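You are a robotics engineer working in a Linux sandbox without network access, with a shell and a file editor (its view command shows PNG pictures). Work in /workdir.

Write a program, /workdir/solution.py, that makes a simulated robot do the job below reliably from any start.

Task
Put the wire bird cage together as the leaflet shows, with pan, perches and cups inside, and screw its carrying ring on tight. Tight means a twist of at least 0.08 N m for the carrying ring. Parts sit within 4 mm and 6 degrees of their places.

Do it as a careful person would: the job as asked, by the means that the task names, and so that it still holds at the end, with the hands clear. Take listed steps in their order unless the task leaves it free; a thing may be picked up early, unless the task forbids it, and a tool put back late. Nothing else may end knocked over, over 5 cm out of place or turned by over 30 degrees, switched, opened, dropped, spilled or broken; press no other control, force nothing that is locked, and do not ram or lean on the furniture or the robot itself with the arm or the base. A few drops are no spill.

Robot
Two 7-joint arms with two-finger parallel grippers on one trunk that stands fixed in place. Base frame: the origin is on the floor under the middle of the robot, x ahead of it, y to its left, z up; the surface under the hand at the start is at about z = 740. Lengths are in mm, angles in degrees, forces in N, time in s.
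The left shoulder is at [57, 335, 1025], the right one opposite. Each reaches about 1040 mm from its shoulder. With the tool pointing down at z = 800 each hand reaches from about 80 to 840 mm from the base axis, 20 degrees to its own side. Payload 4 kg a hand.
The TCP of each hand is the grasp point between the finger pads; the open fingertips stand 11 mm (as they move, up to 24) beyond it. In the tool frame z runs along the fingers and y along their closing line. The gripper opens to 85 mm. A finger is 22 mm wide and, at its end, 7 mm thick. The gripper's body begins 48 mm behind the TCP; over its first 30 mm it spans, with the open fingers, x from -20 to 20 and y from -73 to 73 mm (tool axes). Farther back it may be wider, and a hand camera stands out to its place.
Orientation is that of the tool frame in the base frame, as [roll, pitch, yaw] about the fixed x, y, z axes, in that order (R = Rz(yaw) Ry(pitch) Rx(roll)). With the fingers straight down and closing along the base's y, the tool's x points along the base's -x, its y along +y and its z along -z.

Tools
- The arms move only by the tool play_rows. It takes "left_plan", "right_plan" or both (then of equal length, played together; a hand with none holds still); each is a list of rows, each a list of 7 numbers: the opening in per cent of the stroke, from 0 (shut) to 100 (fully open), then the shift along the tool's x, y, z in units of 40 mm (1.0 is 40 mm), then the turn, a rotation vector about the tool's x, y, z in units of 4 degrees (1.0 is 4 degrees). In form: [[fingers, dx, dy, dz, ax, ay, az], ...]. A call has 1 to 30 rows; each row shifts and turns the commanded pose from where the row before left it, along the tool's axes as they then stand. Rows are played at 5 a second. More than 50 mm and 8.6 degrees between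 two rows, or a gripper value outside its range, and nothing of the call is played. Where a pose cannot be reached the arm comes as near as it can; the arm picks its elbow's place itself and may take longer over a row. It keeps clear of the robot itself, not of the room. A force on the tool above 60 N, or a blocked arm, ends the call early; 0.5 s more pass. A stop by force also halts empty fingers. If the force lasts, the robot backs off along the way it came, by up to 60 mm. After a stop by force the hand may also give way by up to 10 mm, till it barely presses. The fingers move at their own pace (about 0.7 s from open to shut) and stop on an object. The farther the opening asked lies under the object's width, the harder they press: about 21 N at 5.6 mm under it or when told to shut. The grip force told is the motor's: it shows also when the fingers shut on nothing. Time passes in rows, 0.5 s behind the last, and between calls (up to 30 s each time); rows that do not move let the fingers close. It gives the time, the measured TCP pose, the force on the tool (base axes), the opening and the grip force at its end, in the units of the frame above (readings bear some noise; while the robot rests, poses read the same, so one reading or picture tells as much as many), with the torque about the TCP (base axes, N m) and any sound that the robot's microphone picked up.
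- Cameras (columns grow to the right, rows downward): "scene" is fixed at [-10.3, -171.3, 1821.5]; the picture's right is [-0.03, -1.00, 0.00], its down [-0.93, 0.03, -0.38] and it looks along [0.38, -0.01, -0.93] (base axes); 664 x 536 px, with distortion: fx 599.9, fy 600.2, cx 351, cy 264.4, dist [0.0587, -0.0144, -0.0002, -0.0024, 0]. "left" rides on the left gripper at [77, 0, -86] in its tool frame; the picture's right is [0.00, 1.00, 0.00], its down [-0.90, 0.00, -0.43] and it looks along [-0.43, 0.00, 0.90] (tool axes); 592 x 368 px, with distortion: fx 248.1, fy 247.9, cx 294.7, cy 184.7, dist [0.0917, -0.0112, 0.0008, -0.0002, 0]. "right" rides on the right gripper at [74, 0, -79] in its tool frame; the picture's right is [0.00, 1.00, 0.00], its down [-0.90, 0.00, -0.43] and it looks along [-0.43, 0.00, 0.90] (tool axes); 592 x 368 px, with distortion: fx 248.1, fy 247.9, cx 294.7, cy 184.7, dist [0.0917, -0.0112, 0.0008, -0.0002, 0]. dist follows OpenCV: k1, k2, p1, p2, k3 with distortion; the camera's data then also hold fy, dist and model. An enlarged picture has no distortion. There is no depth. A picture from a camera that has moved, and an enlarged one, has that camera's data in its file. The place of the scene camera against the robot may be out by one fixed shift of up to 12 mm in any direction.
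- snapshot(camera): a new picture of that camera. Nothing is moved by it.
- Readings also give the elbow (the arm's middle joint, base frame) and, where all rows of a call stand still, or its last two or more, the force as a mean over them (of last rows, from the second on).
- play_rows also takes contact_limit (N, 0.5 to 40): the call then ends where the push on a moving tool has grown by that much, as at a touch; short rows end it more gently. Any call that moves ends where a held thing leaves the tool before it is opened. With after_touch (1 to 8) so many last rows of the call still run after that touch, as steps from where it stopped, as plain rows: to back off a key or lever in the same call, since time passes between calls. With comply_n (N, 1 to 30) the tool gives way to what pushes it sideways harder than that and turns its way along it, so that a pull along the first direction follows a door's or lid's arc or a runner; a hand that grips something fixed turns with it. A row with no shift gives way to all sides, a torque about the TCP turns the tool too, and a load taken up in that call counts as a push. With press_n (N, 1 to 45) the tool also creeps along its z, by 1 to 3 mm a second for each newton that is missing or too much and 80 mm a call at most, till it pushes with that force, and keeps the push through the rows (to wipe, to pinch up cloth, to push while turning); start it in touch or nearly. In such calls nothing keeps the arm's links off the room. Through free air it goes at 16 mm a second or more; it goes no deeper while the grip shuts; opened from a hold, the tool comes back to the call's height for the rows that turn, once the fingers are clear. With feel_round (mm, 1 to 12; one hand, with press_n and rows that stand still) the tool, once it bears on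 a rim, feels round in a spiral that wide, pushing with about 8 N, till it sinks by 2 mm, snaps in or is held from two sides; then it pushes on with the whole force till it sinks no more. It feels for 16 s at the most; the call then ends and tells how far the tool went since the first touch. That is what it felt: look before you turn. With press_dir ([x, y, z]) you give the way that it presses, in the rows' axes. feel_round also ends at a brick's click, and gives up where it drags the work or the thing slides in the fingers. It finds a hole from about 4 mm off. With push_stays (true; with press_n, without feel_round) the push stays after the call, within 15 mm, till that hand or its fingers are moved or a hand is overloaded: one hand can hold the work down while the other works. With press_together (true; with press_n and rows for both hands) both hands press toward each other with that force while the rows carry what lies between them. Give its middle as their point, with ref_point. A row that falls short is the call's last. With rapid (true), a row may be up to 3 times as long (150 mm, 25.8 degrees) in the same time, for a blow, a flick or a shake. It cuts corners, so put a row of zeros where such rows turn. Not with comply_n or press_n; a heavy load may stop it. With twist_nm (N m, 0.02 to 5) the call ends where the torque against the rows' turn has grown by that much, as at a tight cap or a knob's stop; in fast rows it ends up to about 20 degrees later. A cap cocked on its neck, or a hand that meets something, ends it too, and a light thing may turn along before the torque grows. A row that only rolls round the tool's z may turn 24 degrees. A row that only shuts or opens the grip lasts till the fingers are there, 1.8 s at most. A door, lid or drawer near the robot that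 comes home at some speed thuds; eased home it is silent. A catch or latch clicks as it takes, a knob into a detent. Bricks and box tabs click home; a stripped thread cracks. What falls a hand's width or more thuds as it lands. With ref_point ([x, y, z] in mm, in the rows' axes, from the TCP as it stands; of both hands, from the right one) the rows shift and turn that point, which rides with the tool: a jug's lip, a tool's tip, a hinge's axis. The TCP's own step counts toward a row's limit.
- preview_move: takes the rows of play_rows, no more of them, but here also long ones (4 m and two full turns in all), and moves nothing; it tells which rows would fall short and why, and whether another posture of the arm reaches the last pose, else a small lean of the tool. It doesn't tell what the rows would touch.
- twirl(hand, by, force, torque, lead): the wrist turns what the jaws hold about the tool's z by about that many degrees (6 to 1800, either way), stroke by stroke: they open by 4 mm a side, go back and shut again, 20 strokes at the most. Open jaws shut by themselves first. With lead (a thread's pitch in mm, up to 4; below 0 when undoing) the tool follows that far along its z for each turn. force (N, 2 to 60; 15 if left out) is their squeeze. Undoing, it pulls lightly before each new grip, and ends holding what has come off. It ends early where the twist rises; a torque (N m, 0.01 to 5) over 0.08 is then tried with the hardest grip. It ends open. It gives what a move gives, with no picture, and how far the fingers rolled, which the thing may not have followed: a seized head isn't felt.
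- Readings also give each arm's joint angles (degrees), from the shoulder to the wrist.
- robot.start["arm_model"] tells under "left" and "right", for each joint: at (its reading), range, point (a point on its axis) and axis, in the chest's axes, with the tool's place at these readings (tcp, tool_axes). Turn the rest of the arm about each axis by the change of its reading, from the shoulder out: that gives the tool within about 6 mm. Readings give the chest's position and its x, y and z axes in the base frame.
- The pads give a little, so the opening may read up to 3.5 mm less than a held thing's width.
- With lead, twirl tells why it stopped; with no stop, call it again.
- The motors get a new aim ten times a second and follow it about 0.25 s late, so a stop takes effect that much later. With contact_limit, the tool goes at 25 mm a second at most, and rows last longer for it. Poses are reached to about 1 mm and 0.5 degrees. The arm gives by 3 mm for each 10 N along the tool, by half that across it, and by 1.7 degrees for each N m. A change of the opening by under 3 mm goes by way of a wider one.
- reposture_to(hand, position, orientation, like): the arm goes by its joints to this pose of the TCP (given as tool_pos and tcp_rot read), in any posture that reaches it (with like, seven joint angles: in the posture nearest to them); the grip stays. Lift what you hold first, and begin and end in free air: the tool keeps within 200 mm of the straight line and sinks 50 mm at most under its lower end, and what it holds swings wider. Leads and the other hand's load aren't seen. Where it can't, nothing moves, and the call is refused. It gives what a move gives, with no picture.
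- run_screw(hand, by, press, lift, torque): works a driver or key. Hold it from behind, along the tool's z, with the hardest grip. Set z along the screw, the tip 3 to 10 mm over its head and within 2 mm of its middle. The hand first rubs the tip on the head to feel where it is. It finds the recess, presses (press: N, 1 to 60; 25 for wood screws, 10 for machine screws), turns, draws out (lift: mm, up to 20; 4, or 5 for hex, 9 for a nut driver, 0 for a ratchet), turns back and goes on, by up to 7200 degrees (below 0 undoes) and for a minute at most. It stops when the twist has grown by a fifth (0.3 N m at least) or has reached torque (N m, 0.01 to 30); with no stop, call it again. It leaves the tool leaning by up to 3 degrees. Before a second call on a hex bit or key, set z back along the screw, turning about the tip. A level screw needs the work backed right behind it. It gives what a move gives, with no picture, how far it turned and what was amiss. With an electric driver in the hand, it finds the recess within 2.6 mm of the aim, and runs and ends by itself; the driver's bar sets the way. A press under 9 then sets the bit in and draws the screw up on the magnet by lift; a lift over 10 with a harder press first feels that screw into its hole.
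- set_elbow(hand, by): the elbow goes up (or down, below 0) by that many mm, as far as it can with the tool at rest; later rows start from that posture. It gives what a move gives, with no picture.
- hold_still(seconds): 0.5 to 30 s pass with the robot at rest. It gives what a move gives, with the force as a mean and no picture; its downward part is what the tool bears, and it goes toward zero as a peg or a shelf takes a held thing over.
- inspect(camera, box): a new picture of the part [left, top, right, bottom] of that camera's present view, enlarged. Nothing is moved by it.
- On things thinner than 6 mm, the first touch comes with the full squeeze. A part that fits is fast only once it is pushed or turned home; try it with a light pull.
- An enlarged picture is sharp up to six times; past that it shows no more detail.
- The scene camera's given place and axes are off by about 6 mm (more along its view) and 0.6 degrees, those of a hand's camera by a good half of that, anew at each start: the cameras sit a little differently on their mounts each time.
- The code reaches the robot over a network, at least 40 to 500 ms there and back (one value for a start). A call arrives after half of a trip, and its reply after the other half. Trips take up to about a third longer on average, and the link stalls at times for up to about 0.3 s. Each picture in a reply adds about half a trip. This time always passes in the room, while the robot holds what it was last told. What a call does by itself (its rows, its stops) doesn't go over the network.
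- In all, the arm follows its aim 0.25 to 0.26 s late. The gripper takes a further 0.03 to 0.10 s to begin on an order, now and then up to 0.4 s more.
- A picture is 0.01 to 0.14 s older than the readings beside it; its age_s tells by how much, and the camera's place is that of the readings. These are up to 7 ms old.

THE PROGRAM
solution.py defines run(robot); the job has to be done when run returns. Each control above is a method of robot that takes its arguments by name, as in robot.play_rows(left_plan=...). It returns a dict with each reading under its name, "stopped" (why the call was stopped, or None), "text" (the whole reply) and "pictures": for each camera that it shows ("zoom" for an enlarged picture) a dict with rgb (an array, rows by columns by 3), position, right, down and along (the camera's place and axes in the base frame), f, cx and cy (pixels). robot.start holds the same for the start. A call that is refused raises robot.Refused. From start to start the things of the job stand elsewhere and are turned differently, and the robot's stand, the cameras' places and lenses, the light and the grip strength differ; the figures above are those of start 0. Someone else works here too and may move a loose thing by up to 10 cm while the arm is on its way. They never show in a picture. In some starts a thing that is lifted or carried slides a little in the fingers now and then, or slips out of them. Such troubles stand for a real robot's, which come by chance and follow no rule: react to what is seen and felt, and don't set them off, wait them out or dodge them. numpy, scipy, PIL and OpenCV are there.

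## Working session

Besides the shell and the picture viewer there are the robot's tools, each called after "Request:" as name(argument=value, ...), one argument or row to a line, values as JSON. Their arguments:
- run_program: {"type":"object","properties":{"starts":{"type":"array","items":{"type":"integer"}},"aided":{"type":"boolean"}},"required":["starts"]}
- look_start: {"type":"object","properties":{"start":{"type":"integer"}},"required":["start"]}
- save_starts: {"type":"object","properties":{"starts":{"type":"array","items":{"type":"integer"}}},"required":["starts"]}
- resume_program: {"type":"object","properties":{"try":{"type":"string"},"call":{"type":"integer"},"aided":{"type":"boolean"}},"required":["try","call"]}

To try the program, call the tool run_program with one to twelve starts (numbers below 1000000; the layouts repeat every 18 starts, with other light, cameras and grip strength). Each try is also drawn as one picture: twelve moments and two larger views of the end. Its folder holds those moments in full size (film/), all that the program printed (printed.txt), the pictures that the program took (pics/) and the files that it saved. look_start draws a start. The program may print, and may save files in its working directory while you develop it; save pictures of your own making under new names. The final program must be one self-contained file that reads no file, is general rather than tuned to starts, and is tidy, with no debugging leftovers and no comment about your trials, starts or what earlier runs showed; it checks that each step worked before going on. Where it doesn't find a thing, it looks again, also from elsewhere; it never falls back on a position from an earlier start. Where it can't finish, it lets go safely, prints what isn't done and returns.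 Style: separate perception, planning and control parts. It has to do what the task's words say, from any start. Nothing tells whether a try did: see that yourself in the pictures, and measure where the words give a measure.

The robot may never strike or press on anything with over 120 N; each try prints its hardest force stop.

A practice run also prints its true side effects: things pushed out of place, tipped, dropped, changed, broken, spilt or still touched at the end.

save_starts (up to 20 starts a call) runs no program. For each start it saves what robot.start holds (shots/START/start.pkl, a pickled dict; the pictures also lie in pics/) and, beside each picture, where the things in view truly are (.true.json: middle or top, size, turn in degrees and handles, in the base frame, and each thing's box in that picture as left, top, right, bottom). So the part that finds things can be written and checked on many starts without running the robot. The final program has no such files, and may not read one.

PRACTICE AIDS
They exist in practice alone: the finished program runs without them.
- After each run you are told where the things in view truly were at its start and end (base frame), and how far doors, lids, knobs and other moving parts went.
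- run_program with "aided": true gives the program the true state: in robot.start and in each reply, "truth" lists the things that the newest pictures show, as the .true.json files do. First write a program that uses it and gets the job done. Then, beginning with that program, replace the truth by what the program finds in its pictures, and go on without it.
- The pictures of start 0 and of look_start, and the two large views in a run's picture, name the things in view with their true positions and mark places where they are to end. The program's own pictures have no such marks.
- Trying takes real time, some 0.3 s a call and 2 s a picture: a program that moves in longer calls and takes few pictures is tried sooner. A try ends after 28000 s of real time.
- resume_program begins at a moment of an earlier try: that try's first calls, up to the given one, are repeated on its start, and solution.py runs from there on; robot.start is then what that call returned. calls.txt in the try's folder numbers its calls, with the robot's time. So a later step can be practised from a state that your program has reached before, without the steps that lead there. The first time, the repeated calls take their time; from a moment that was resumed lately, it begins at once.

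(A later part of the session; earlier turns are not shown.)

```bash
cd /workdir; ls; ls src dev; cat src/a_geometry.py; cat src/b_shapes.py
```

```text
dev
old
pics
runs
shots
solution.py
src
start0
view
dev:
cal16.pkl
draw.py
e1.py
e2.py
e3.py
e4.py
ex.py
layouts.py
lib.py
m1.py
m10.py
m11.py
m12.py
m13.py
m14.py
m2.py
m3.py
m4.py
m5.py
m6.py
m7.py
m8.py
m9.py
meas.py
mont.py
par.pkl
t1.py
t2.py
truths.py
walls16.pkl

src:
a_geometry.py
b_shapes.py
c_fitting.py
e_planning.py
import itertools
from dataclasses import dataclass, field
from functools import cached_property, lru_cache

import cv2
import numpy as np
from scipy.spatial.transform import Rotation


# ----------------------------------------------------------------------------
# Rigid frames (4 x 4 matrices; mm and degrees)
# ----------------------------------------------------------------------------

X, Y, Z = np.eye(3)
SAME = np.eye(4)


def frame(axes=np.eye(3), origin=(0, 0, 0)):
    result = np.eye(4)
    result[:3, :3] = axes
    result[:3, 3] = origin
    return result


def shift(x=0.0, y=0.0, z=0.0):
    return frame(origin=(x, y, z))


def turn(axis, degrees):
    return frame(Rotation.from_rotvec(np.multiply(axis, degrees), degrees=True).as_matrix())


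def level(x, y, z, yaw):
    return shift(x, y, z) @ turn(Z, yaw)


def inverse(pose):
    return frame(pose[:3, :3].T, -pose[:3, :3].T @ pose[:3, 3])


def carry(pose, points):
    """Points of the frame `pose`, expressed in its parent."""
    return np.asarray(points, float) @ pose[:3, :3].T + pose[:3, 3]


def from_twist(twist):
    """The frame for three shifts and a rotation vector."""
    return frame(Rotation.from_rotvec(twist[3:], degrees=True).as_matrix(), twist[:3])


def to_twist(pose):
    return np.r_[pose[:3, 3], Rotation.from_matrix(pose[:3, :3]).as_rotvec(degrees=True)]


def apart(first, second):
    """Distance and angle between two frames."""
    twist = to_twist(inverse(first) @ second)
    return np.linalg.norm(twist[:3]), np.linalg.norm(twist[3:])


def unit(vectors):
    vectors = np.asarray(vectors, float)
    return vectors / np.maximum(np.linalg.norm(vectors, axis=-1, keepdims=True), 1e-9)


def angle_between(first, second):
    return np.degrees(np.arccos(np.clip((unit(first) * unit(second)).sum(-1), -1, 1)))


def heading(vector):
    return np.degrees(np.arctan2(vector[1], vector[0]))


def lean(pose):
    """Angle between a frame's z and the vertical."""
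    return angle_between(pose[:3, 2], Z)


def levelled(pose):
    return level(*pose[:3, 3], heading(pose[:3, 0]))


def wrapped(degrees, period=360):
    return (degrees + period / 2) % period - period / 2


# ----------------------------------------------------------------------------
# Perception: the shapes of the kit's parts and of the hand
# ----------------------------------------------------------------------------

class Shape:
    """A rigid thing as the camera sees it: edges, wires, boxes and a body of revolution about z.

    `lines` are rows of two ends and a wire radius (0 for a plain edge); `boxes` and the
    `profile` of (radius, height) pairs are opaque; `bulk` are the boxes that a hand must avoid.
    """

    def __init__(self, lines=(), boxes=(), profile=(), bulk=None):
        self.lines = np.array(lines, float).reshape(-1, 7)
        self.boxes = np.array(boxes, float).reshape(-1, 2, 3)
        self.profile = np.array(profile, float).reshape(-1, 2)
        ends = np.vstack([self.lines[:, :3] - self.lines[:, 6:], self.lines[:, 3:6] + self.lines[:, 6:],
                          self.boxes.reshape(-1, 3),
                          *(np.c_[side * self.profile[:, [0, 0]], self.profile[:, 1]] for side in (-1, 1))])
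        self.low, self.high = ends.min(0), ends.max(0)
        self.middle = (self.low + self.high) / 2
        self.corners = np.array(list(itertools.product(*zip(self.low, self.high))))
        self.bulk = np.array([(self.low, self.high)] if bulk is None else bulk, float)

    @cached_property
    def skin(self):
        """Points all over the faces of the bulk."""
        points = []
        for low, high in self.bulk:
            grid = np.stack(np.meshgrid(*(np.linspace(a, b, 2 + int((b - a) // 16)) for a, b in zip(low, high))), -1)
            points.append(grid[((grid == low) | (grid == high)).any(-1)])
        return np.vstack(points)

    def distance(self, points):
        """How far the nearest of the points is from the bulk (negative inside)."""
        beyond = np.maximum(self.bulk[:, 0, None] - points, points - self.bulk[:, 1, None])
        return (np.linalg.norm(np.maximum(beyond, 0), axis=-1) + np.minimum(beyond.max(-1), 0)).min()

    def flanks(self, eye):
        """The straight sides of the body of revolution, as seen from `eye`."""
        lines = []
        for (r0, z0), (r1, z1) in zip(self.profile, self.profile[1:]):
            if z1 - z0 < 4:
                continue
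            cosine = (r0 + (r1 - r0) * (eye[2] - z0) / (z1 - z0)) / max(np.hypot(*eye[:2]), 1e-6)
            if abs(cosine) < 1:
                for angle in np.arctan2(eye[1], eye[0]) + np.array([-1, 1]) * np.arccos(cosine):
                    c, s = np.cos(angle), np.sin(angle)
                    lines.append((r0 * c, r0 * s, z0, r1 * c, r1 * s, z1, 0))
        return np.array(lines).reshape(-1, 7)

    def outline(self, eye, spacing):
        """Points, directions and wire radii along all lines that `eye` can see."""
        lines = np.vstack([self.lines, self.flanks(eye)])
        spans = lines[:, 3:6] - lines[:, :3]
        ends = np.cumsum(np.linalg.norm(spans, axis=1))
        walked = np.arange(spacing / 2, ends[-1], spacing)
        index = np.searchsorted(ends, walked)
        tangents = unit(spans)[index]
        points = lines[index, 3:6] - tangents * (ends[index] - walked)[:, None]
        seen = ~self.hides(points, eye)
        return points[seen], tangents[seen], lines[index, 6][seen]

    def hides(self, points, eye):
        """Which points have an opaque part of this shape between them and `eye`."""
        way = eye - points
        way = np.where(abs(way) < 1e-9, 1e-9, way)
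        hidden = np.zeros(len(points), bool)
        for low, high in self.boxes:
            first, second = (low + 0.1 - points) / way, (high - 0.1 - points) / way
            enter, leave = np.minimum(first, second).max(1), np.maximum(first, second).min(1)
            hidden |= (leave > np.maximum(enter, 0)) & (enter < 1)
        if len(self.profile):
            radii, heights = self.profile.T
            size = max(np.ptp(heights), radii.max())
            nearest = np.maximum(((np.array([0, 0, heights.mean()]) - points) * unit(way)).sum(1) - 1.2 * size, 0)
            steps = nearest[:, None] + np.r_[0.5, 1, np.linspace(2, 2.4 * size, 16)]
            probes = points[:, None] + unit(way)[:, None] * steps[..., None]
            wall = np.interp(probes[..., 2], heights, radii)
            between = (probes[..., 2] > heights[0] + 0.1) & (probes[..., 2] < heights[-1] - 0.1)
            hidden |= (between & (np.hypot(probes[..., 0], probes[..., 1]) < wall - 0.15)).any(1)
        return hidden


def chain(points, radius=0.0):
    return [(*a, *b, radius) for a, b in zip(points, points[1:])]


def loop(points, radius=0.0):
    return chain([*points, points[0]], radius)


def arc(radius, first, last, steps, pose=SAME):
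    angles = np.radians(np.linspace(first, last, steps + 1))
    return list(carry(pose, np.c_[np.cos(angles), np.sin(angles), 0 * angles] * radius))


def circle(radius, pose=SAME, wire=0.0):
    return chain(arc(radius, 0, 360, 36, pose), wire)


def box(xs, ys, zs):
    return tuple(zip(sorted(xs), sorted(ys), sorted(zs)))


def centred(half_x, half_y, zs):
    return box((-half_x, half_x), (-half_y, half_y), zs)


def lid(of_box, wire=0.0):
    """The four upper edges of a box."""
    (x0, y0, _), (x1, y1, z) = of_box
    return loop([(x0, y0, z), (x1, y0, z), (x1, y1, z), (x0, y1, z)], wire)


# The base's frame: origin under its middle, x along its length.
FLOOR_Z = 14.0
POST_TOP = 156.0
WALL_AT = (100.5, 70.5)

# A wall's frame: origin in the middle of its lower edge, x along it, y toward the inside of the cage.
WALL_HEIGHT = 140.0
HOOK_X, HOOK_Y, PERCH_Z = 40.0, 7.8, 91.0
HOLDER_X, HOLDER_Y, HOLDER_Z = 30.0, 22.7, 100.0

CUP_RADIUS, CUP_STEP, CUP_HEIGHT = 18.5, 16.0, 32.0
NUT_RADIUS, NUT_HEIGHT, LOOP_Z = 12.0, 12.0, 31.0
HUB_RADIUS, HUB_TOP, STUD_TOP = 12.5, 76.0, 85.0
PAN_HALF, PAN_HEIGHT = (90.3, 60.2), 18.0
BOARD_TOP = 9.0


def base_shape():
    """The plate with four posts; each post has a slot toward either neighbour."""
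    plate = centred(117.6, 87.6, (0, FLOOR_Z - 0.4))
    lines, boxes, bulk = lid(plate), [plate], [plate]
    inner, bottom, slot, outer = -7.7, -3.3, 2.05, 7.8
    section = np.array([(outer, outer), (inner, outer), (inner, slot), (bottom, slot), (bottom, -slot),
                        (inner, -slot), (inner, inner), (-slot, inner), (-slot, bottom), (slot, bottom),
                        (slot, inner), (outer, inner)])
    blocks = np.array([(bottom, outer, bottom, outer), (inner, bottom, slot, outer), (slot, outer, inner, bottom),
                       (inner, -slot, inner, -slot), (inner, outer, inner, outer)])
    for sides in itertools.product((-1, 1), repeat=2):
        corners = (section + WALL_AT) * sides
        lines += loop([(x, y, POST_TOP) for x, y in corners])
        lines += [(x, y, FLOOR_Z + 20, x, y, POST_TOP - 2, 0) for x, y in corners[[0, 1, 2, 5, 6, 7, 10, 11]]]
        *pieces, post = (box((block[:2] + WALL_AT[0]) * sides[0], (block[2:] + WALL_AT[1]) * sides[1],
                             (FLOOR_Z, POST_TOP)) for block in blocks)
        boxes += pieces
        bulk.append(post)
    return Shape(lines, boxes, bulk=bulk)


def wall_shape(half_width, fittings):
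    """A wire frame with upright bars, two rails and the wires of its fittings."""
    top, bars = WALL_HEIGHT - 1.4, int(half_width / 14)
    lines = loop([(-half_width, 0, 1.3), (half_width, 0, 1.3), (half_width, 0, top), (-half_width, 0, top)], 1.3)
    lines += [(x, 0, 4, x, 0, top - 3, 0.85) for x in 13.43 * np.arange(-bars, bars + 1)]
    lines += [(3 - half_width, 0, z, half_width - 3, 0, z, 1.05) for z in (28.9, 99.8)]
    extra = Shape(fittings)
    return Shape(lines + fittings, bulk=[centred(half_width + 1.3, 1.3, (0, WALL_HEIGHT)), (extra.low, extra.high)])


def hook_wires():
    bend = [(-9.5, 0, 11), *arc(6.8, 180, 360, 6, turn(X, 90)), (9.5, 0, 11)]
    return [line for x in (-HOOK_X, HOOK_X) for line in chain(list(carry(shift(x, HOOK_Y, PERCH_Z + 1), bend)), 1.0)]


def holder_wires():
    return [line for x in (-HOLDER_X, HOLDER_X) for line in circle(17, shift(x, HOLDER_Y, HOLDER_Z), 1.0)]


def door_wires():
    return loop([(33.4, 0, 30), *arc(33.4, 0, 180, 12, shift(z=80.3) @ turn(X, 90)), (-33.4, 0, 30)], 1.6)


def roof_shape():
    """A frame with a dome of wires that meet under the hub."""
    rim = 9.7
    outer, inner = centred(110.9, 80.9, (0, rim)), centred(96.8, 66.8, (0, rim))
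    lines = lid(outer) + lid(inner) + lid(centred(110.9, 80.9, (0, 0))) + lid(centred(73.8, 51.7, (0, 42.1)), 0.9)
    lines += circle(HUB_RADIUS, shift(z=HUB_TOP)) + circle(17, shift(z=57.8))
    boxes = [box((-110.9, 110.9), (side * 66.8, side * 80.9), (0, rim)) for side in (-1, 1)]
    boxes += [box((side * 96.8, side * 110.9), (-80.9, 80.9), (0, rim)) for side in (-1, 1)]
    return Shape(lines, boxes, [(17, 54), (17, 57.8), (HUB_RADIUS, 57.8), (HUB_RADIUS, HUB_TOP)],
                 [outer, centred(101, 71, (0, 35)), centred(82, 58, (0, 56)), centred(13, 13, (0, STUD_TOP))])


def pan_shape():
    corner = 6.0
    rim = [point for k, sides in enumerate([(1, 1), (-1, 1), (-1, -1), (1, -1)]) for point in
           arc(corner, 90 * k, 90 * k + 90, 3, shift(*np.multiply(np.subtract(PAN_HALF, corner), sides), PAN_HEIGHT))]
    return Shape(loop(rim), [centred(PAN_HALF[0] - 1, PAN_HALF[1] - 1, (0, PAN_HEIGHT - 1))])


def cup_shape():
    lines = circle(10.8) + circle(CUP_RADIUS, shift(z=CUP_STEP))
    lines += circle(CUP_RADIUS, shift(z=CUP_HEIGHT)) + circle(16.1, shift(z=CUP_HEIGHT))
    return Shape(lines, profile=[(10.8, 0), (14.7, 8), (14.7, CUP_STEP), (CUP_RADIUS, CUP_STEP),
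                                 (CUP_RADIUS, CUP_HEIGHT)])


def ring_shape():
    """A knurled nut under a loop that stands in its x-z plane."""
    lines = circle(NUT_RADIUS) + circle(NUT_RADIUS, shift(z=NUT_HEIGHT))
    lines += circle(16, shift(z=LOOP_Z) @ turn(X, 90), 2.2)
    return Shape(lines, profile=[(NUT_RADIUS, 0), (NUT_RADIUS, NUT_HEIGHT), (5, 15)])


def perch_shape():
    """A rod along z, with its origin in the middle."""
    return Shape(circle(5, shift(z=-67)) + circle(5, shift(z=67)), profile=[(5, -67), (5, 67)])


RACK_SLOTS = (-115.0, -40.0, 55.4, 125.5)
RACK_MIDDLE = -35.0
RACK_PERCHES = (72.0, 115.0)


def rack_shape():
    """The board with a pair of rails for each wall and two cradles for each perch."""
    board = centred(140, 165, (0, BOARD_TOP))
    rails = [box((RACK_MIDDLE - 55, RACK_MIDDLE + 55), (y + 2.45 * side, y + 11 * side), (BOARD_TOP, 31))
             for y in RACK_SLOTS for side in (-1, 1)]
    cradles = [box((x - 10, x + 10), (y - 5, y + 5), (BOARD_TOP, 26)) for x in RACK_PERCHES for y in (-35, -125)]
    return Shape([line for solid in [board] + rails for line in lid(solid)], [board] + rails,
                 bulk=[board] + rails + cradles)


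BASE, ROOF, PAN, CUP = base_shape(), roof_shape(), pan_shape(), cup_shape()
RING, PERCH, RACK = ring_shape(), perch_shape(), rack_shape()
LONG_WALL = wall_shape(95.1, hook_wires())
RINGED_WALL = wall_shape(65.0, holder_wires())
DOOR_WALL = wall_shape(65.0, door_wires())

FULL_GAP = 85.0


def fingertip(gap):
    """How far the fingertips stand beyond the TCP at an opening."""
    return np.sqrt(57.5 ** 2 - (gap / 2 - 5.7) ** 2) - 33.1


def pads_shape():
    """The edges of the open finger pads that the hand's own camera sees, in the tool frame."""
    tip, root, lines = 8.7, -28.7, []
    for side in (-1, 1):
        face, seam, back = side * 42.55, side * 44.03, side * 49.07
        lines += [(8, face, tip, -8, face, tip, 0), (-10.92, face, tip - 3, -10.92, face, root + 4, 0)]
        lines += [(10.92, y, tip - 5, 10.92, y, root + 2, 0) for y in (seam, back)]
        lines += [(10.92, seam, z, 10.92, back, z, 0) for z in (tip - 3.43, root)]
    return Shape(lines)


PADS = pads_shape()


@lru_cache(maxsize=None)
def hand_shape(gap):
    """The gripper, its camera and the wrist, in the tool frame."""
    half, tip = gap / 2, fingertip(gap)
    solids = [centred(40, 44, (-135, -80)), box((-58, -30), (-16, 16), (-135, -74)), centred(48, 48, (-355, -125))]
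    for side in (-1, 1):
        solids += [box((-11, 11), (side * half, side * (half + 7)), (tip - 40, tip)),
                   box((-7, 7), (side * (half + 7), side * (half + 13)), (tip - 42, tip - 9)),
                   box((-19, 19), (side * half, side * (half + 31)), (tip - 58, tip - 40)),
                   box((-19, 19), (side * max(half - 22, 0), side * max(half + 31, 64)), (-98, tip - 56))]
    camera = [box((60, 102), (-15, 15), (-112, -72)), box((30, 92), (-47, 47), (-175, -108))]
    return Shape(boxes=solids, bulk=solids + camera)
```

```bash
cd /workdir; cat src/c_fitting.py; cat src/e_planning.py; cat dev/lib.py dev/draw.py dev/mont.py
```

```text
# ----------------------------------------------------------------------------
# Perception: fitting a shape's outline to pictures
# ----------------------------------------------------------------------------

class View:
    """A picture without distortion and the frame of its camera (x right, y down, z ahead).

    `screens` are the (pose, shape) pairs of the hands, which hide what lies behind them.
    """

    def __init__(self, picture, pose, screens=()):
        self.rgb, self.focal = picture["rgb"], picture["f"]
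        self.centre = np.array([picture["cx"], picture["cy"]]) - 0.5
        self.size = np.array(self.rgb.shape[1::-1])
        self.pose, self.eye, self.screens = pose, pose[:3, 3], list(screens)

    @cached_property
    def smooth(self):
        return cv2.GaussianBlur(self.rgb.astype(np.float32), (0, 0), 0.8)

    def project(self, points):
        """Pixels and depths of points."""
        local = carry(inverse(self.pose), points)
        depth = np.maximum(local[..., 2], 1e-3)
        return local[..., :2] / depth[..., None] * self.focal + self.centre, depth

    def ray(self, pixels):
        flat = (np.asarray(pixels, float) - self.centre) / self.focal
        return unit(np.concatenate([flat, np.ones_like(flat[..., :1])], -1) @ self.pose[:3, :3].T)

    def at_height(self, pixels, height):
        ray = self.ray(pixels)
        return self.eye + ray * (height - self.eye[2]) / np.minimum(ray[..., 2:], -1e-3)

    def shows(self, points, others=()):
        """Which points are inside the picture and hidden neither by a hand nor by `others`."""
        pixels, depth = self.project(points)
        seen = (depth > 30) & np.all((pixels > 3) & (pixels < self.size - 4), axis=-1)
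        for pose, shape in [*self.screens, *others]:
            back = inverse(pose)
            seen[seen] = ~shape.hides(carry(back, points[seen]), carry(back, self.eye))
        return seen


class Trace:
    """The outline of a shape at a pose in one view, with the edge strength across it."""

    MOST_POINTS = 600

    def __init__(self, view, shape, pose, others=()):
        self.view = view
        eye = carry(inverse(pose), view.eye)
        spacing = np.clip(4 * np.linalg.norm(eye - shape.middle) / view.focal, 0.5, 5)
        points, tangents, radii = shape.outline(eye, spacing)
        pixels, depth = view.project(carry(pose, points))
        run = view.project(carry(pose, points + 0.2 * tangents))[0] - pixels
        broadside = np.linalg.norm(run, axis=1) * depth / view.focal > 0.04
        keep = np.flatnonzero(view.shows(carry(pose, points), others) & broadside)
        if len(keep) > self.MOST_POINTS:
            keep = keep[np.linspace(0, len(keep) - 1, self.MOST_POINTS).astype(int)]
        self.points, self.pixels, self.along = points[keep], pixels[keep], unit(run[keep])
        self.across = self.along[:, ::-1] * [1, -1]
        self.scale = view.focal / depth[keep]
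        self.half_width = radii[keep] * self.scale
        self.trust, self.found = np.zeros(len(keep)), self.pixels

    def __len__(self):
        return len(self.points)

    def strength(self, reach):
        """Edge strength (0 to 1) at whole-pixel offsets from -reach to reach across each point."""
        wire = np.where(self.half_width > 0, np.hypot(self.half_width, 0.8), 0)[:, None]

        def slope(offsets):
            rise = 0
            for along, side in itertools.product((-1.5, 0, 1.5), (-1, 1)):
                at = (self.pixels[:, None] + (offsets + 0.7 * side)[..., None] * self.across[:, None]
                      + along * self.along[:, None]).astype(np.float32)
                rise = rise + side * cv2.remap(self.view.smooth, at[..., 0], at[..., 1], cv2.INTER_LINEAR,
                                               borderMode=cv2.BORDER_REPLICATE)
            return np.linalg.norm(rise, axis=-1) / 3

        offsets = np.arange(-reach, reach + 1.0)
        value = slope(offsets - wire)
        if wire.any():
            value = np.sqrt(value * slope(offsets + wire))
        return value / (value + 25)

    def match(self, tolerance):
        """Finds the best edge within about `tolerance` mm of each point."""
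        spread = np.maximum(tolerance * self.scale, 1.0)
        reach = int(np.ceil(2 * spread.max())) + 1
        value = self.strength(reach)
        left, middle, right = value[:, :-2], value[:, 1:-1], value[:, 2:]
        offsets = np.arange(1 - reach, reach) + 0.5 * (right - left) / np.maximum(2 * middle - left - right, 1e-6)
        peak = (middle >= left) & (middle > right) & (middle > 0.2)
        merit = np.where(peak, middle * np.exp(-0.5 * np.minimum((offsets / spread[:, None]) ** 2, 50)), 0)
        rows, best = np.arange(len(self)), merit.argmax(1)
        self.trust = np.where(merit[rows, best] > 0.02, middle[rows, best], 0)
        self.found = self.pixels + np.where(self.trust > 0, offsets[rows, best], 0)[:, None] * self.across

    def misfit(self, pose):
        """How far (px) each point lies from its matched edge at that pose."""
        return ((self.view.project(carry(pose, self.points))[0] - self.found) * self.across).sum(1)

    def on_edge(self, pose):
        return (self.trust > 0) & (abs(self.misfit(pose)) < np.maximum(0.45 * self.scale, 0.9))

    def rates(self, pose):
        """Pixels across the outline for a small twist of the shape."""
        relative = inverse(self.view.pose) @ pose
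        local = carry(relative, self.points)
        flat = local[:, :2] / local[:, 2:]
        pull = np.c_[self.across, -(self.across * flat).sum(1)] * self.view.focal / local[:, 2:] @ relative[:3, :3]
        return np.c_[pull, np.radians(np.cross(self.points, pull))]


@dataclass
class Fit:
    """Where a shape was found. `quality` is the share of its outline that lies on edges."""
    pose: np.ndarray
    quality: float = 0.0
    traces: list = field(default_factory=list)


def leeway(spread, about=SAME):
    """The twists by which a shape may be off: `spread` (three shifts, three turns) in its frame `about`."""
    axes = about[:3, :3]
    swing = np.radians(np.cross(about[:3, 3], axes.T).T)
    return np.block([[axes, swing], [np.zeros((3, 3)), axes]]) * np.maximum(spread, 1e-3)


def trace_all(views, shape, pose, others=()):
    traces = (Trace(view, shape, pose, others) for view in views)
    return [trace for trace in traces if len(trace) >= 8]


def search(traces, pose, play):
    """The pose with the strongest outline within the leeway `play` of the given one."""
    random = np.random.default_rng(0)
    rates = [trace.rates(pose) @ play for trace in traces]
    reaches = [int(np.clip(2.5 * np.linalg.norm(rate, axis=1).max(), 4, 150)) for rate in rates]
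    profiles = [trace.strength(reach).astype(np.float32) for trace, reach in zip(traces, reaches)]
    profiles = [profile - cv2.blur(profile, (41, 1)) * 0.7 for profile in profiles]
    in_mm = np.vstack([rate / trace.scale[:, None] for rate, trace in zip(rates, traces)])
    stiffness = in_mm.T @ in_mm / len(in_mm)
    tries = np.vstack([np.zeros(6), random.normal(size=(2000, 6))])
    for blur in np.geomspace(max(0.22 * np.sqrt(np.trace(stiffness)), 0.3), 0.2, 7):
        score = -0.003 * (tries ** 2).sum(1)
        for trace, rate, reach, profile in zip(traces, rates, reaches, profiles):
            soft = cv2.GaussianBlur(profile, (0, 1), max(blur * np.median(trace.scale), 0.5))
            rows = np.arange(0, len(trace), 2)
            columns = np.clip(np.rint(tries @ rate[rows].T).astype(int) + reach, 0, 2 * reach)
            score = score + soft[rows, columns].sum(1) * 2 / len(in_mm)
        best = tries[np.argsort(-score)[:80]]
        jitter = np.linalg.cholesky(np.linalg.inv(stiffness / blur ** 2 + 4 * np.eye(6)))
        tries = np.vstack([best, np.repeat(best, 8, 0) + 0.6 * random.normal(size=(640, 6)) @ jitter.T])
    return pose @ from_twist(play @ best[0])


def adjust(traces, pose, guess, play, tolerance):
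    """Robust least squares on matched traces, held loosely to the guess."""
    for softening in (2, 1, 1):
        normal, pull = np.eye(6), -np.linalg.solve(play, to_twist(inverse(guess) @ pose))
        for trace in traces:
            misfit, rate = trace.misfit(pose), trace.rates(pose) @ play
            outlying = misfit / np.maximum(0.5 * tolerance * trace.scale, 0.6) / softening
            weight = trace.trust / (0.25 + (0.15 * trace.scale) ** 2) / (1 + outlying ** 2) * min(1, 150 / len(trace))
            normal = normal + rate.T @ (rate * weight[:, None])
            pull = pull - rate.T @ (misfit * weight)
        pose = pose @ from_twist(play @ np.linalg.solve(normal, pull))
    return pose


def locate(views, shape, guess, play, others=()):
    """Finds a shape within the leeway `play` of a guess. `others` are (pose, shape) pairs that may hide it."""
    pose = guess
    for share in (1, 0.3):
        traces = trace_all(views, shape, pose, others)
        if not traces:
            return Fit(guess)
        pose = search(traces, pose, play * share)
    for tolerance in (0.8, 0.5, 0.35):
        traces = trace_all(views, shape, pose, others)
        if not traces:
            return Fit(guess)
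        for trace in traces:
            trace.match(tolerance)
        pose = adjust(traces, pose, guess, play, tolerance)
    return Fit(pose, np.concatenate([trace.on_edge(pose) for trace in traces]).mean(), traces)


# ----------------------------------------------------------------------------
# Planning: what an arm reaches, and free ways for a hand
# ----------------------------------------------------------------------------

DOWN = frame(np.diag([-1.0, 1.0, -1.0]))
LINK_RADIUS = 50.0


class Reach:
    """An arm seen as shoulder, elbow and wrist."""

    def __init__(self, model, chest):
        points = carry(chest, model["point"])
        self.shoulder = points[1]
        self.upper, self.fore = np.linalg.norm(points[3] - points[1]), np.linalg.norm(points[5] - points[3])
        self.hand = np.linalg.norm(carry(chest, model["tcp"]) - points[5])
        tool = chest[:3, :3] @ np.array(model["tool_axes"]).T
        self.roll_sign = np.sign(tool[:, 2] @ chest[:3, :3] @ model["axis"][6])
        self.roll_zero = model["at"][6] + self.roll_sign * heading((points[5] - points[3]) @ tool)
        self.most_bend, self.most_roll = model["range"][5][1], model["range"][6][1]

    def joints(self, pose, raised=Z):
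        """The elbow and the wrist, with the elbow swung toward `raised`."""
        wrist = carry(pose, [0, 0, -self.hand])
        span = np.linalg.norm(wrist - self.shoulder)
        line = (wrist - self.shoulder) / span
        along = min((self.upper ** 2 - self.fore ** 2 + span ** 2) / (2 * span), self.upper)
        aside = unit(raised - line * (raised @ line)) * np.sqrt(self.upper ** 2 - along ** 2)
        return self.shoulder + along * line + aside, wrist

    def roll(self, pose, raised=Z):
        """The angle of the last joint."""
        elbow, wrist = self.joints(pose, raised)
        return wrapped(self.roll_zero - self.roll_sign * heading((wrist - elbow) @ pose[:3, :3]))

    def strain(self, pose):
        """0 for an easy pose, about 1 near a joint's limit and infinite beyond."""
        elbow, wrist = self.joints(pose)
        span, full = np.linalg.norm(wrist - self.shoulder), self.upper + self.fore
        bend = angle_between(wrist - elbow, pose[:3, 2])
        excess = np.array([(span - 0.85 * full) / (0.125 * full), (0.5 * full - span) / (0.12 * full),
                           (bend - self.most_bend + 22) / 18, (35 - bend) / 23, (230 - wrist[0]) / 150])
        return np.inf if excess.max() > 1 else (np.maximum(excess, 0) ** 2).sum()


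def between(start, end, shares, whole_turns=0):
    """Poses on the way: the tool's axis swings straight over while the tool rolls about it."""
    swing = unit(np.cross(start[:3, 2], end[:3, 2])) * angle_between(start[:3, 2], end[:3, 2])
    roll = heading(end[:3, 0] @ (turn(swing, 1) @ start)[:3, :3]) + 360 * whole_turns
    return [frame((turn(swing, share) @ start @ turn(Z, roll * share))[:3, :3],
                  start[:3, 3] + share * (end[:3, 3] - start[:3, 3])) for share in shares]


def stride(start, end, whole_turns=0, step=45.0, angle=8.0):
    """Poses a row apart from `start` to `end`, setting off and arriving gently."""
    distance, turned = apart(start, between(start, end, [0.05], whole_turns)[0])
    rows = 20 * max(distance / step, turned / angle)
    for count in itertools.count(1):
        ramp = np.arange(1.0, count + 1)
        lengths = np.minimum(np.minimum(ramp, ramp[::-1]) ** 1.5 / 5, 1)
        if lengths.sum() >= rows:
            return between(start, end, np.cumsum(lengths) / lengths.sum(), whole_turns)


def limb(start, end):
    """An arm's link as an obstacle."""
    along = unit(end - start)
    across = unit(np.cross(along, Z + 0.01 * Y))
    return (frame(np.c_[across, np.cross(along, across), along], start),
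            Shape(boxes=[centred(LINK_RADIUS, LINK_RADIUS, (0, np.linalg.norm(end - start)))]))


def clearance(points, obstacles, table, enough=60.0):
    """The least distance, up to `enough`, from points to the table and to (pose, shape) obstacles."""
    least = min(points[:, 2].min() - table, enough)
    for pose, shape in obstacles:
        local = carry(inverse(pose), points)
        near = np.all((local > shape.low - enough) & (local < shape.high + enough), axis=1)
        if near.any():
            least = min(least, shape.distance(local[near]))
    return least


class Mover:
    """A hand with its load among obstacles. `skin` holds their outer points in the tool frame."""

    def __init__(self, reach, skin, obstacles, table):
        self.reach, self.skin, self.obstacles, self.table = reach, skin, obstacles, table

    def room(self, pose):
        forearm = np.linspace(*self.reach.joints(pose), 8)
        return min(clearance(carry(pose, self.skin), self.obstacles, self.table),
                   clearance(forearm, self.obstacles, self.table, 60 + LINK_RADIUS) - LINK_RADIUS)

    def way(self, start, goal, roll_now):
        """Legs (end pose, whole turns) of a free way from `start` to `goal`, or None."""
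        turns = self.turns(start, goal, roll_now)
        margin = min(25, self.room(start) - 1, self.room(goal) - 1)
        if margin > 8 and self.passes(start, goal, turns, margin):
            return [(goal, turns)]
        top = max(start[2, 3], goal[2, 3])
        for wanted, height in itertools.product((25, 10), top + np.arange(0, 300, 25)):
            first, last = (shift(z=height - pose[2, 3]) @ pose for pose in (start, goal))
            if (self.passes(first, last, turns, wanted) and self.passes(start, first, 0, min(margin, 5) - 2)
                    and self.passes(last, goal, 0, min(margin, 5) - 2)):
                return [(first, 0), (last, turns), (goal, 0)]
        return None

    def turns(self, start, goal, roll_now):
        """The whole turns to add so that the last joint stays within its range."""
        def worst(turns):
            rolls = [self.reach.roll(pose) for pose in between(start, goal, np.linspace(0, 1, 13), turns)]
            rolls = np.unwrap([roll_now] + rolls, period=360)
            return abs(rolls[-1]) + 0.1 * abs(rolls[-1] - roll_now)
        return min((0, -1, 1), key=worst)

    def passes(self, start, end, turns, margin):
        poses = stride(start, end, turns, 35, 12)
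        return (all(np.isfinite(self.reach.strain(pose)) for pose in poses)
                and all(self.room(pose) >= margin for pose in poses[::-1]))


import sys,pickle,glob,time,os,json
for f in sorted(glob.glob('/workdir/src/[a-z]_*.py')): exec(compile(open(f).read(),f,'exec'))
exec(open('/workdir/dev/draw.py').read())
def sheet(ims,cols=3,out='a',scale=1):
    H=max(i.shape[0] for i in ims);W=max(i.shape[1] for i in ims)
    ims=[cv2.copyMakeBorder(i,0,H-i.shape[0],0,W-i.shape[1],0) for i in ims]
    while len(ims)%cols: ims.append(np.zeros_like(ims[0]))
    im=np.vstack([np.hstack(ims[i:i+cols]) for i in range(0,len(ims),cols)])
    if scale!=1: im=cv2.resize(im,None,fx=scale,fy=scale,interpolation=cv2.INTER_AREA)
    cv2.imwrite(f'/workdir/view/{out}.png',im)
NOM=frame(Rotation.from_rotvec([-19.98,-20.0,88.37],degrees=True).as_matrix(),[76.8,0,-86.1])
def oldv(run,pats,cam,mount=NOM):
    out=[]
    for p in pats:
        for f in sorted(glob.glob(f'/workdir/runs/{run}/{p}*.pkl')):
            d=pickle.load(open(f,'rb')); p_,R=d['tool'][cam]; T=frame(R,p_)
            v=View(d,T@mount,[(T,hand_shape(85))]); v.name=os.path.basename(f)[:-4]; v.tool=T; out.append(v)
    return out
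np.set_printoptions(precision=2,suppress=True,linewidth=170)
def overlay(v,items,sc=1,text=None):
    im=cv2.resize(np.ascontiguousarray(v.rgb[:,:,::-1]),None,fx=sc,fy=sc,interpolation=cv2.INTER_CUBIC)
    for shape,pose in items:
        t=Trace(v,shape,pose)
        for s in (-1,1):
            for u in (t.pixels+s*t.half_width[:,None]*t.across+.5)*sc-.5:
                if 0<=u[0]<im.shape[1]-2 and 0<=u[1]<im.shape[0]-2:
                    a,b=int(u[1]+.5),int(u[0]+.5); im[a:a+1+(sc>1.4),b:b+1+(sc>1.4)]=(0,255,0)
    cv2.putText(im,text or getattr(v,'name',''),(4,14),0,.45,(0,255,255),1)
    return im
def pstr(T): return f'{T[:3,3]} yaw {heading(T[:3,0]):.2f} lean {lean(T):.2f}'
import sys,glob,numpy as np,cv2,os
# usage: mont.py out cols scale rot files...
out,cols,scale,rot=sys.argv[1],int(sys.argv[2]),float(sys.argv[3]),int(sys.argv[4])
ims=[]
for f in sys.argv[5:]:
    im=cv2.imread(f)
    if rot: im=im[::-1,::-1].copy()
    im=cv2.resize(im,None,fx=scale,fy=scale,interpolation=cv2.INTER_CUBIC if scale>1 else cv2.INTER_AREA)
    cv2.putText(im,os.path.basename(f)[:-4],(4,im.shape[0]-6),0,0.45,(0,255,255),1)
    ims.append(im)
H=max(i.shape[0] for i in ims);W=max(i.shape[1] for i in ims)
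ims=[cv2.copyMakeBorder(i,0,H-i.shape[0],0,W-i.shape[1],0) for i in ims]
while len(ims)%cols: ims.append(np.zeros_like(ims[0]))
cv2.imwrite(out,np.vstack([np.hstack(ims[i:i+cols]) for i in range(0,len(ims),cols)]))
```

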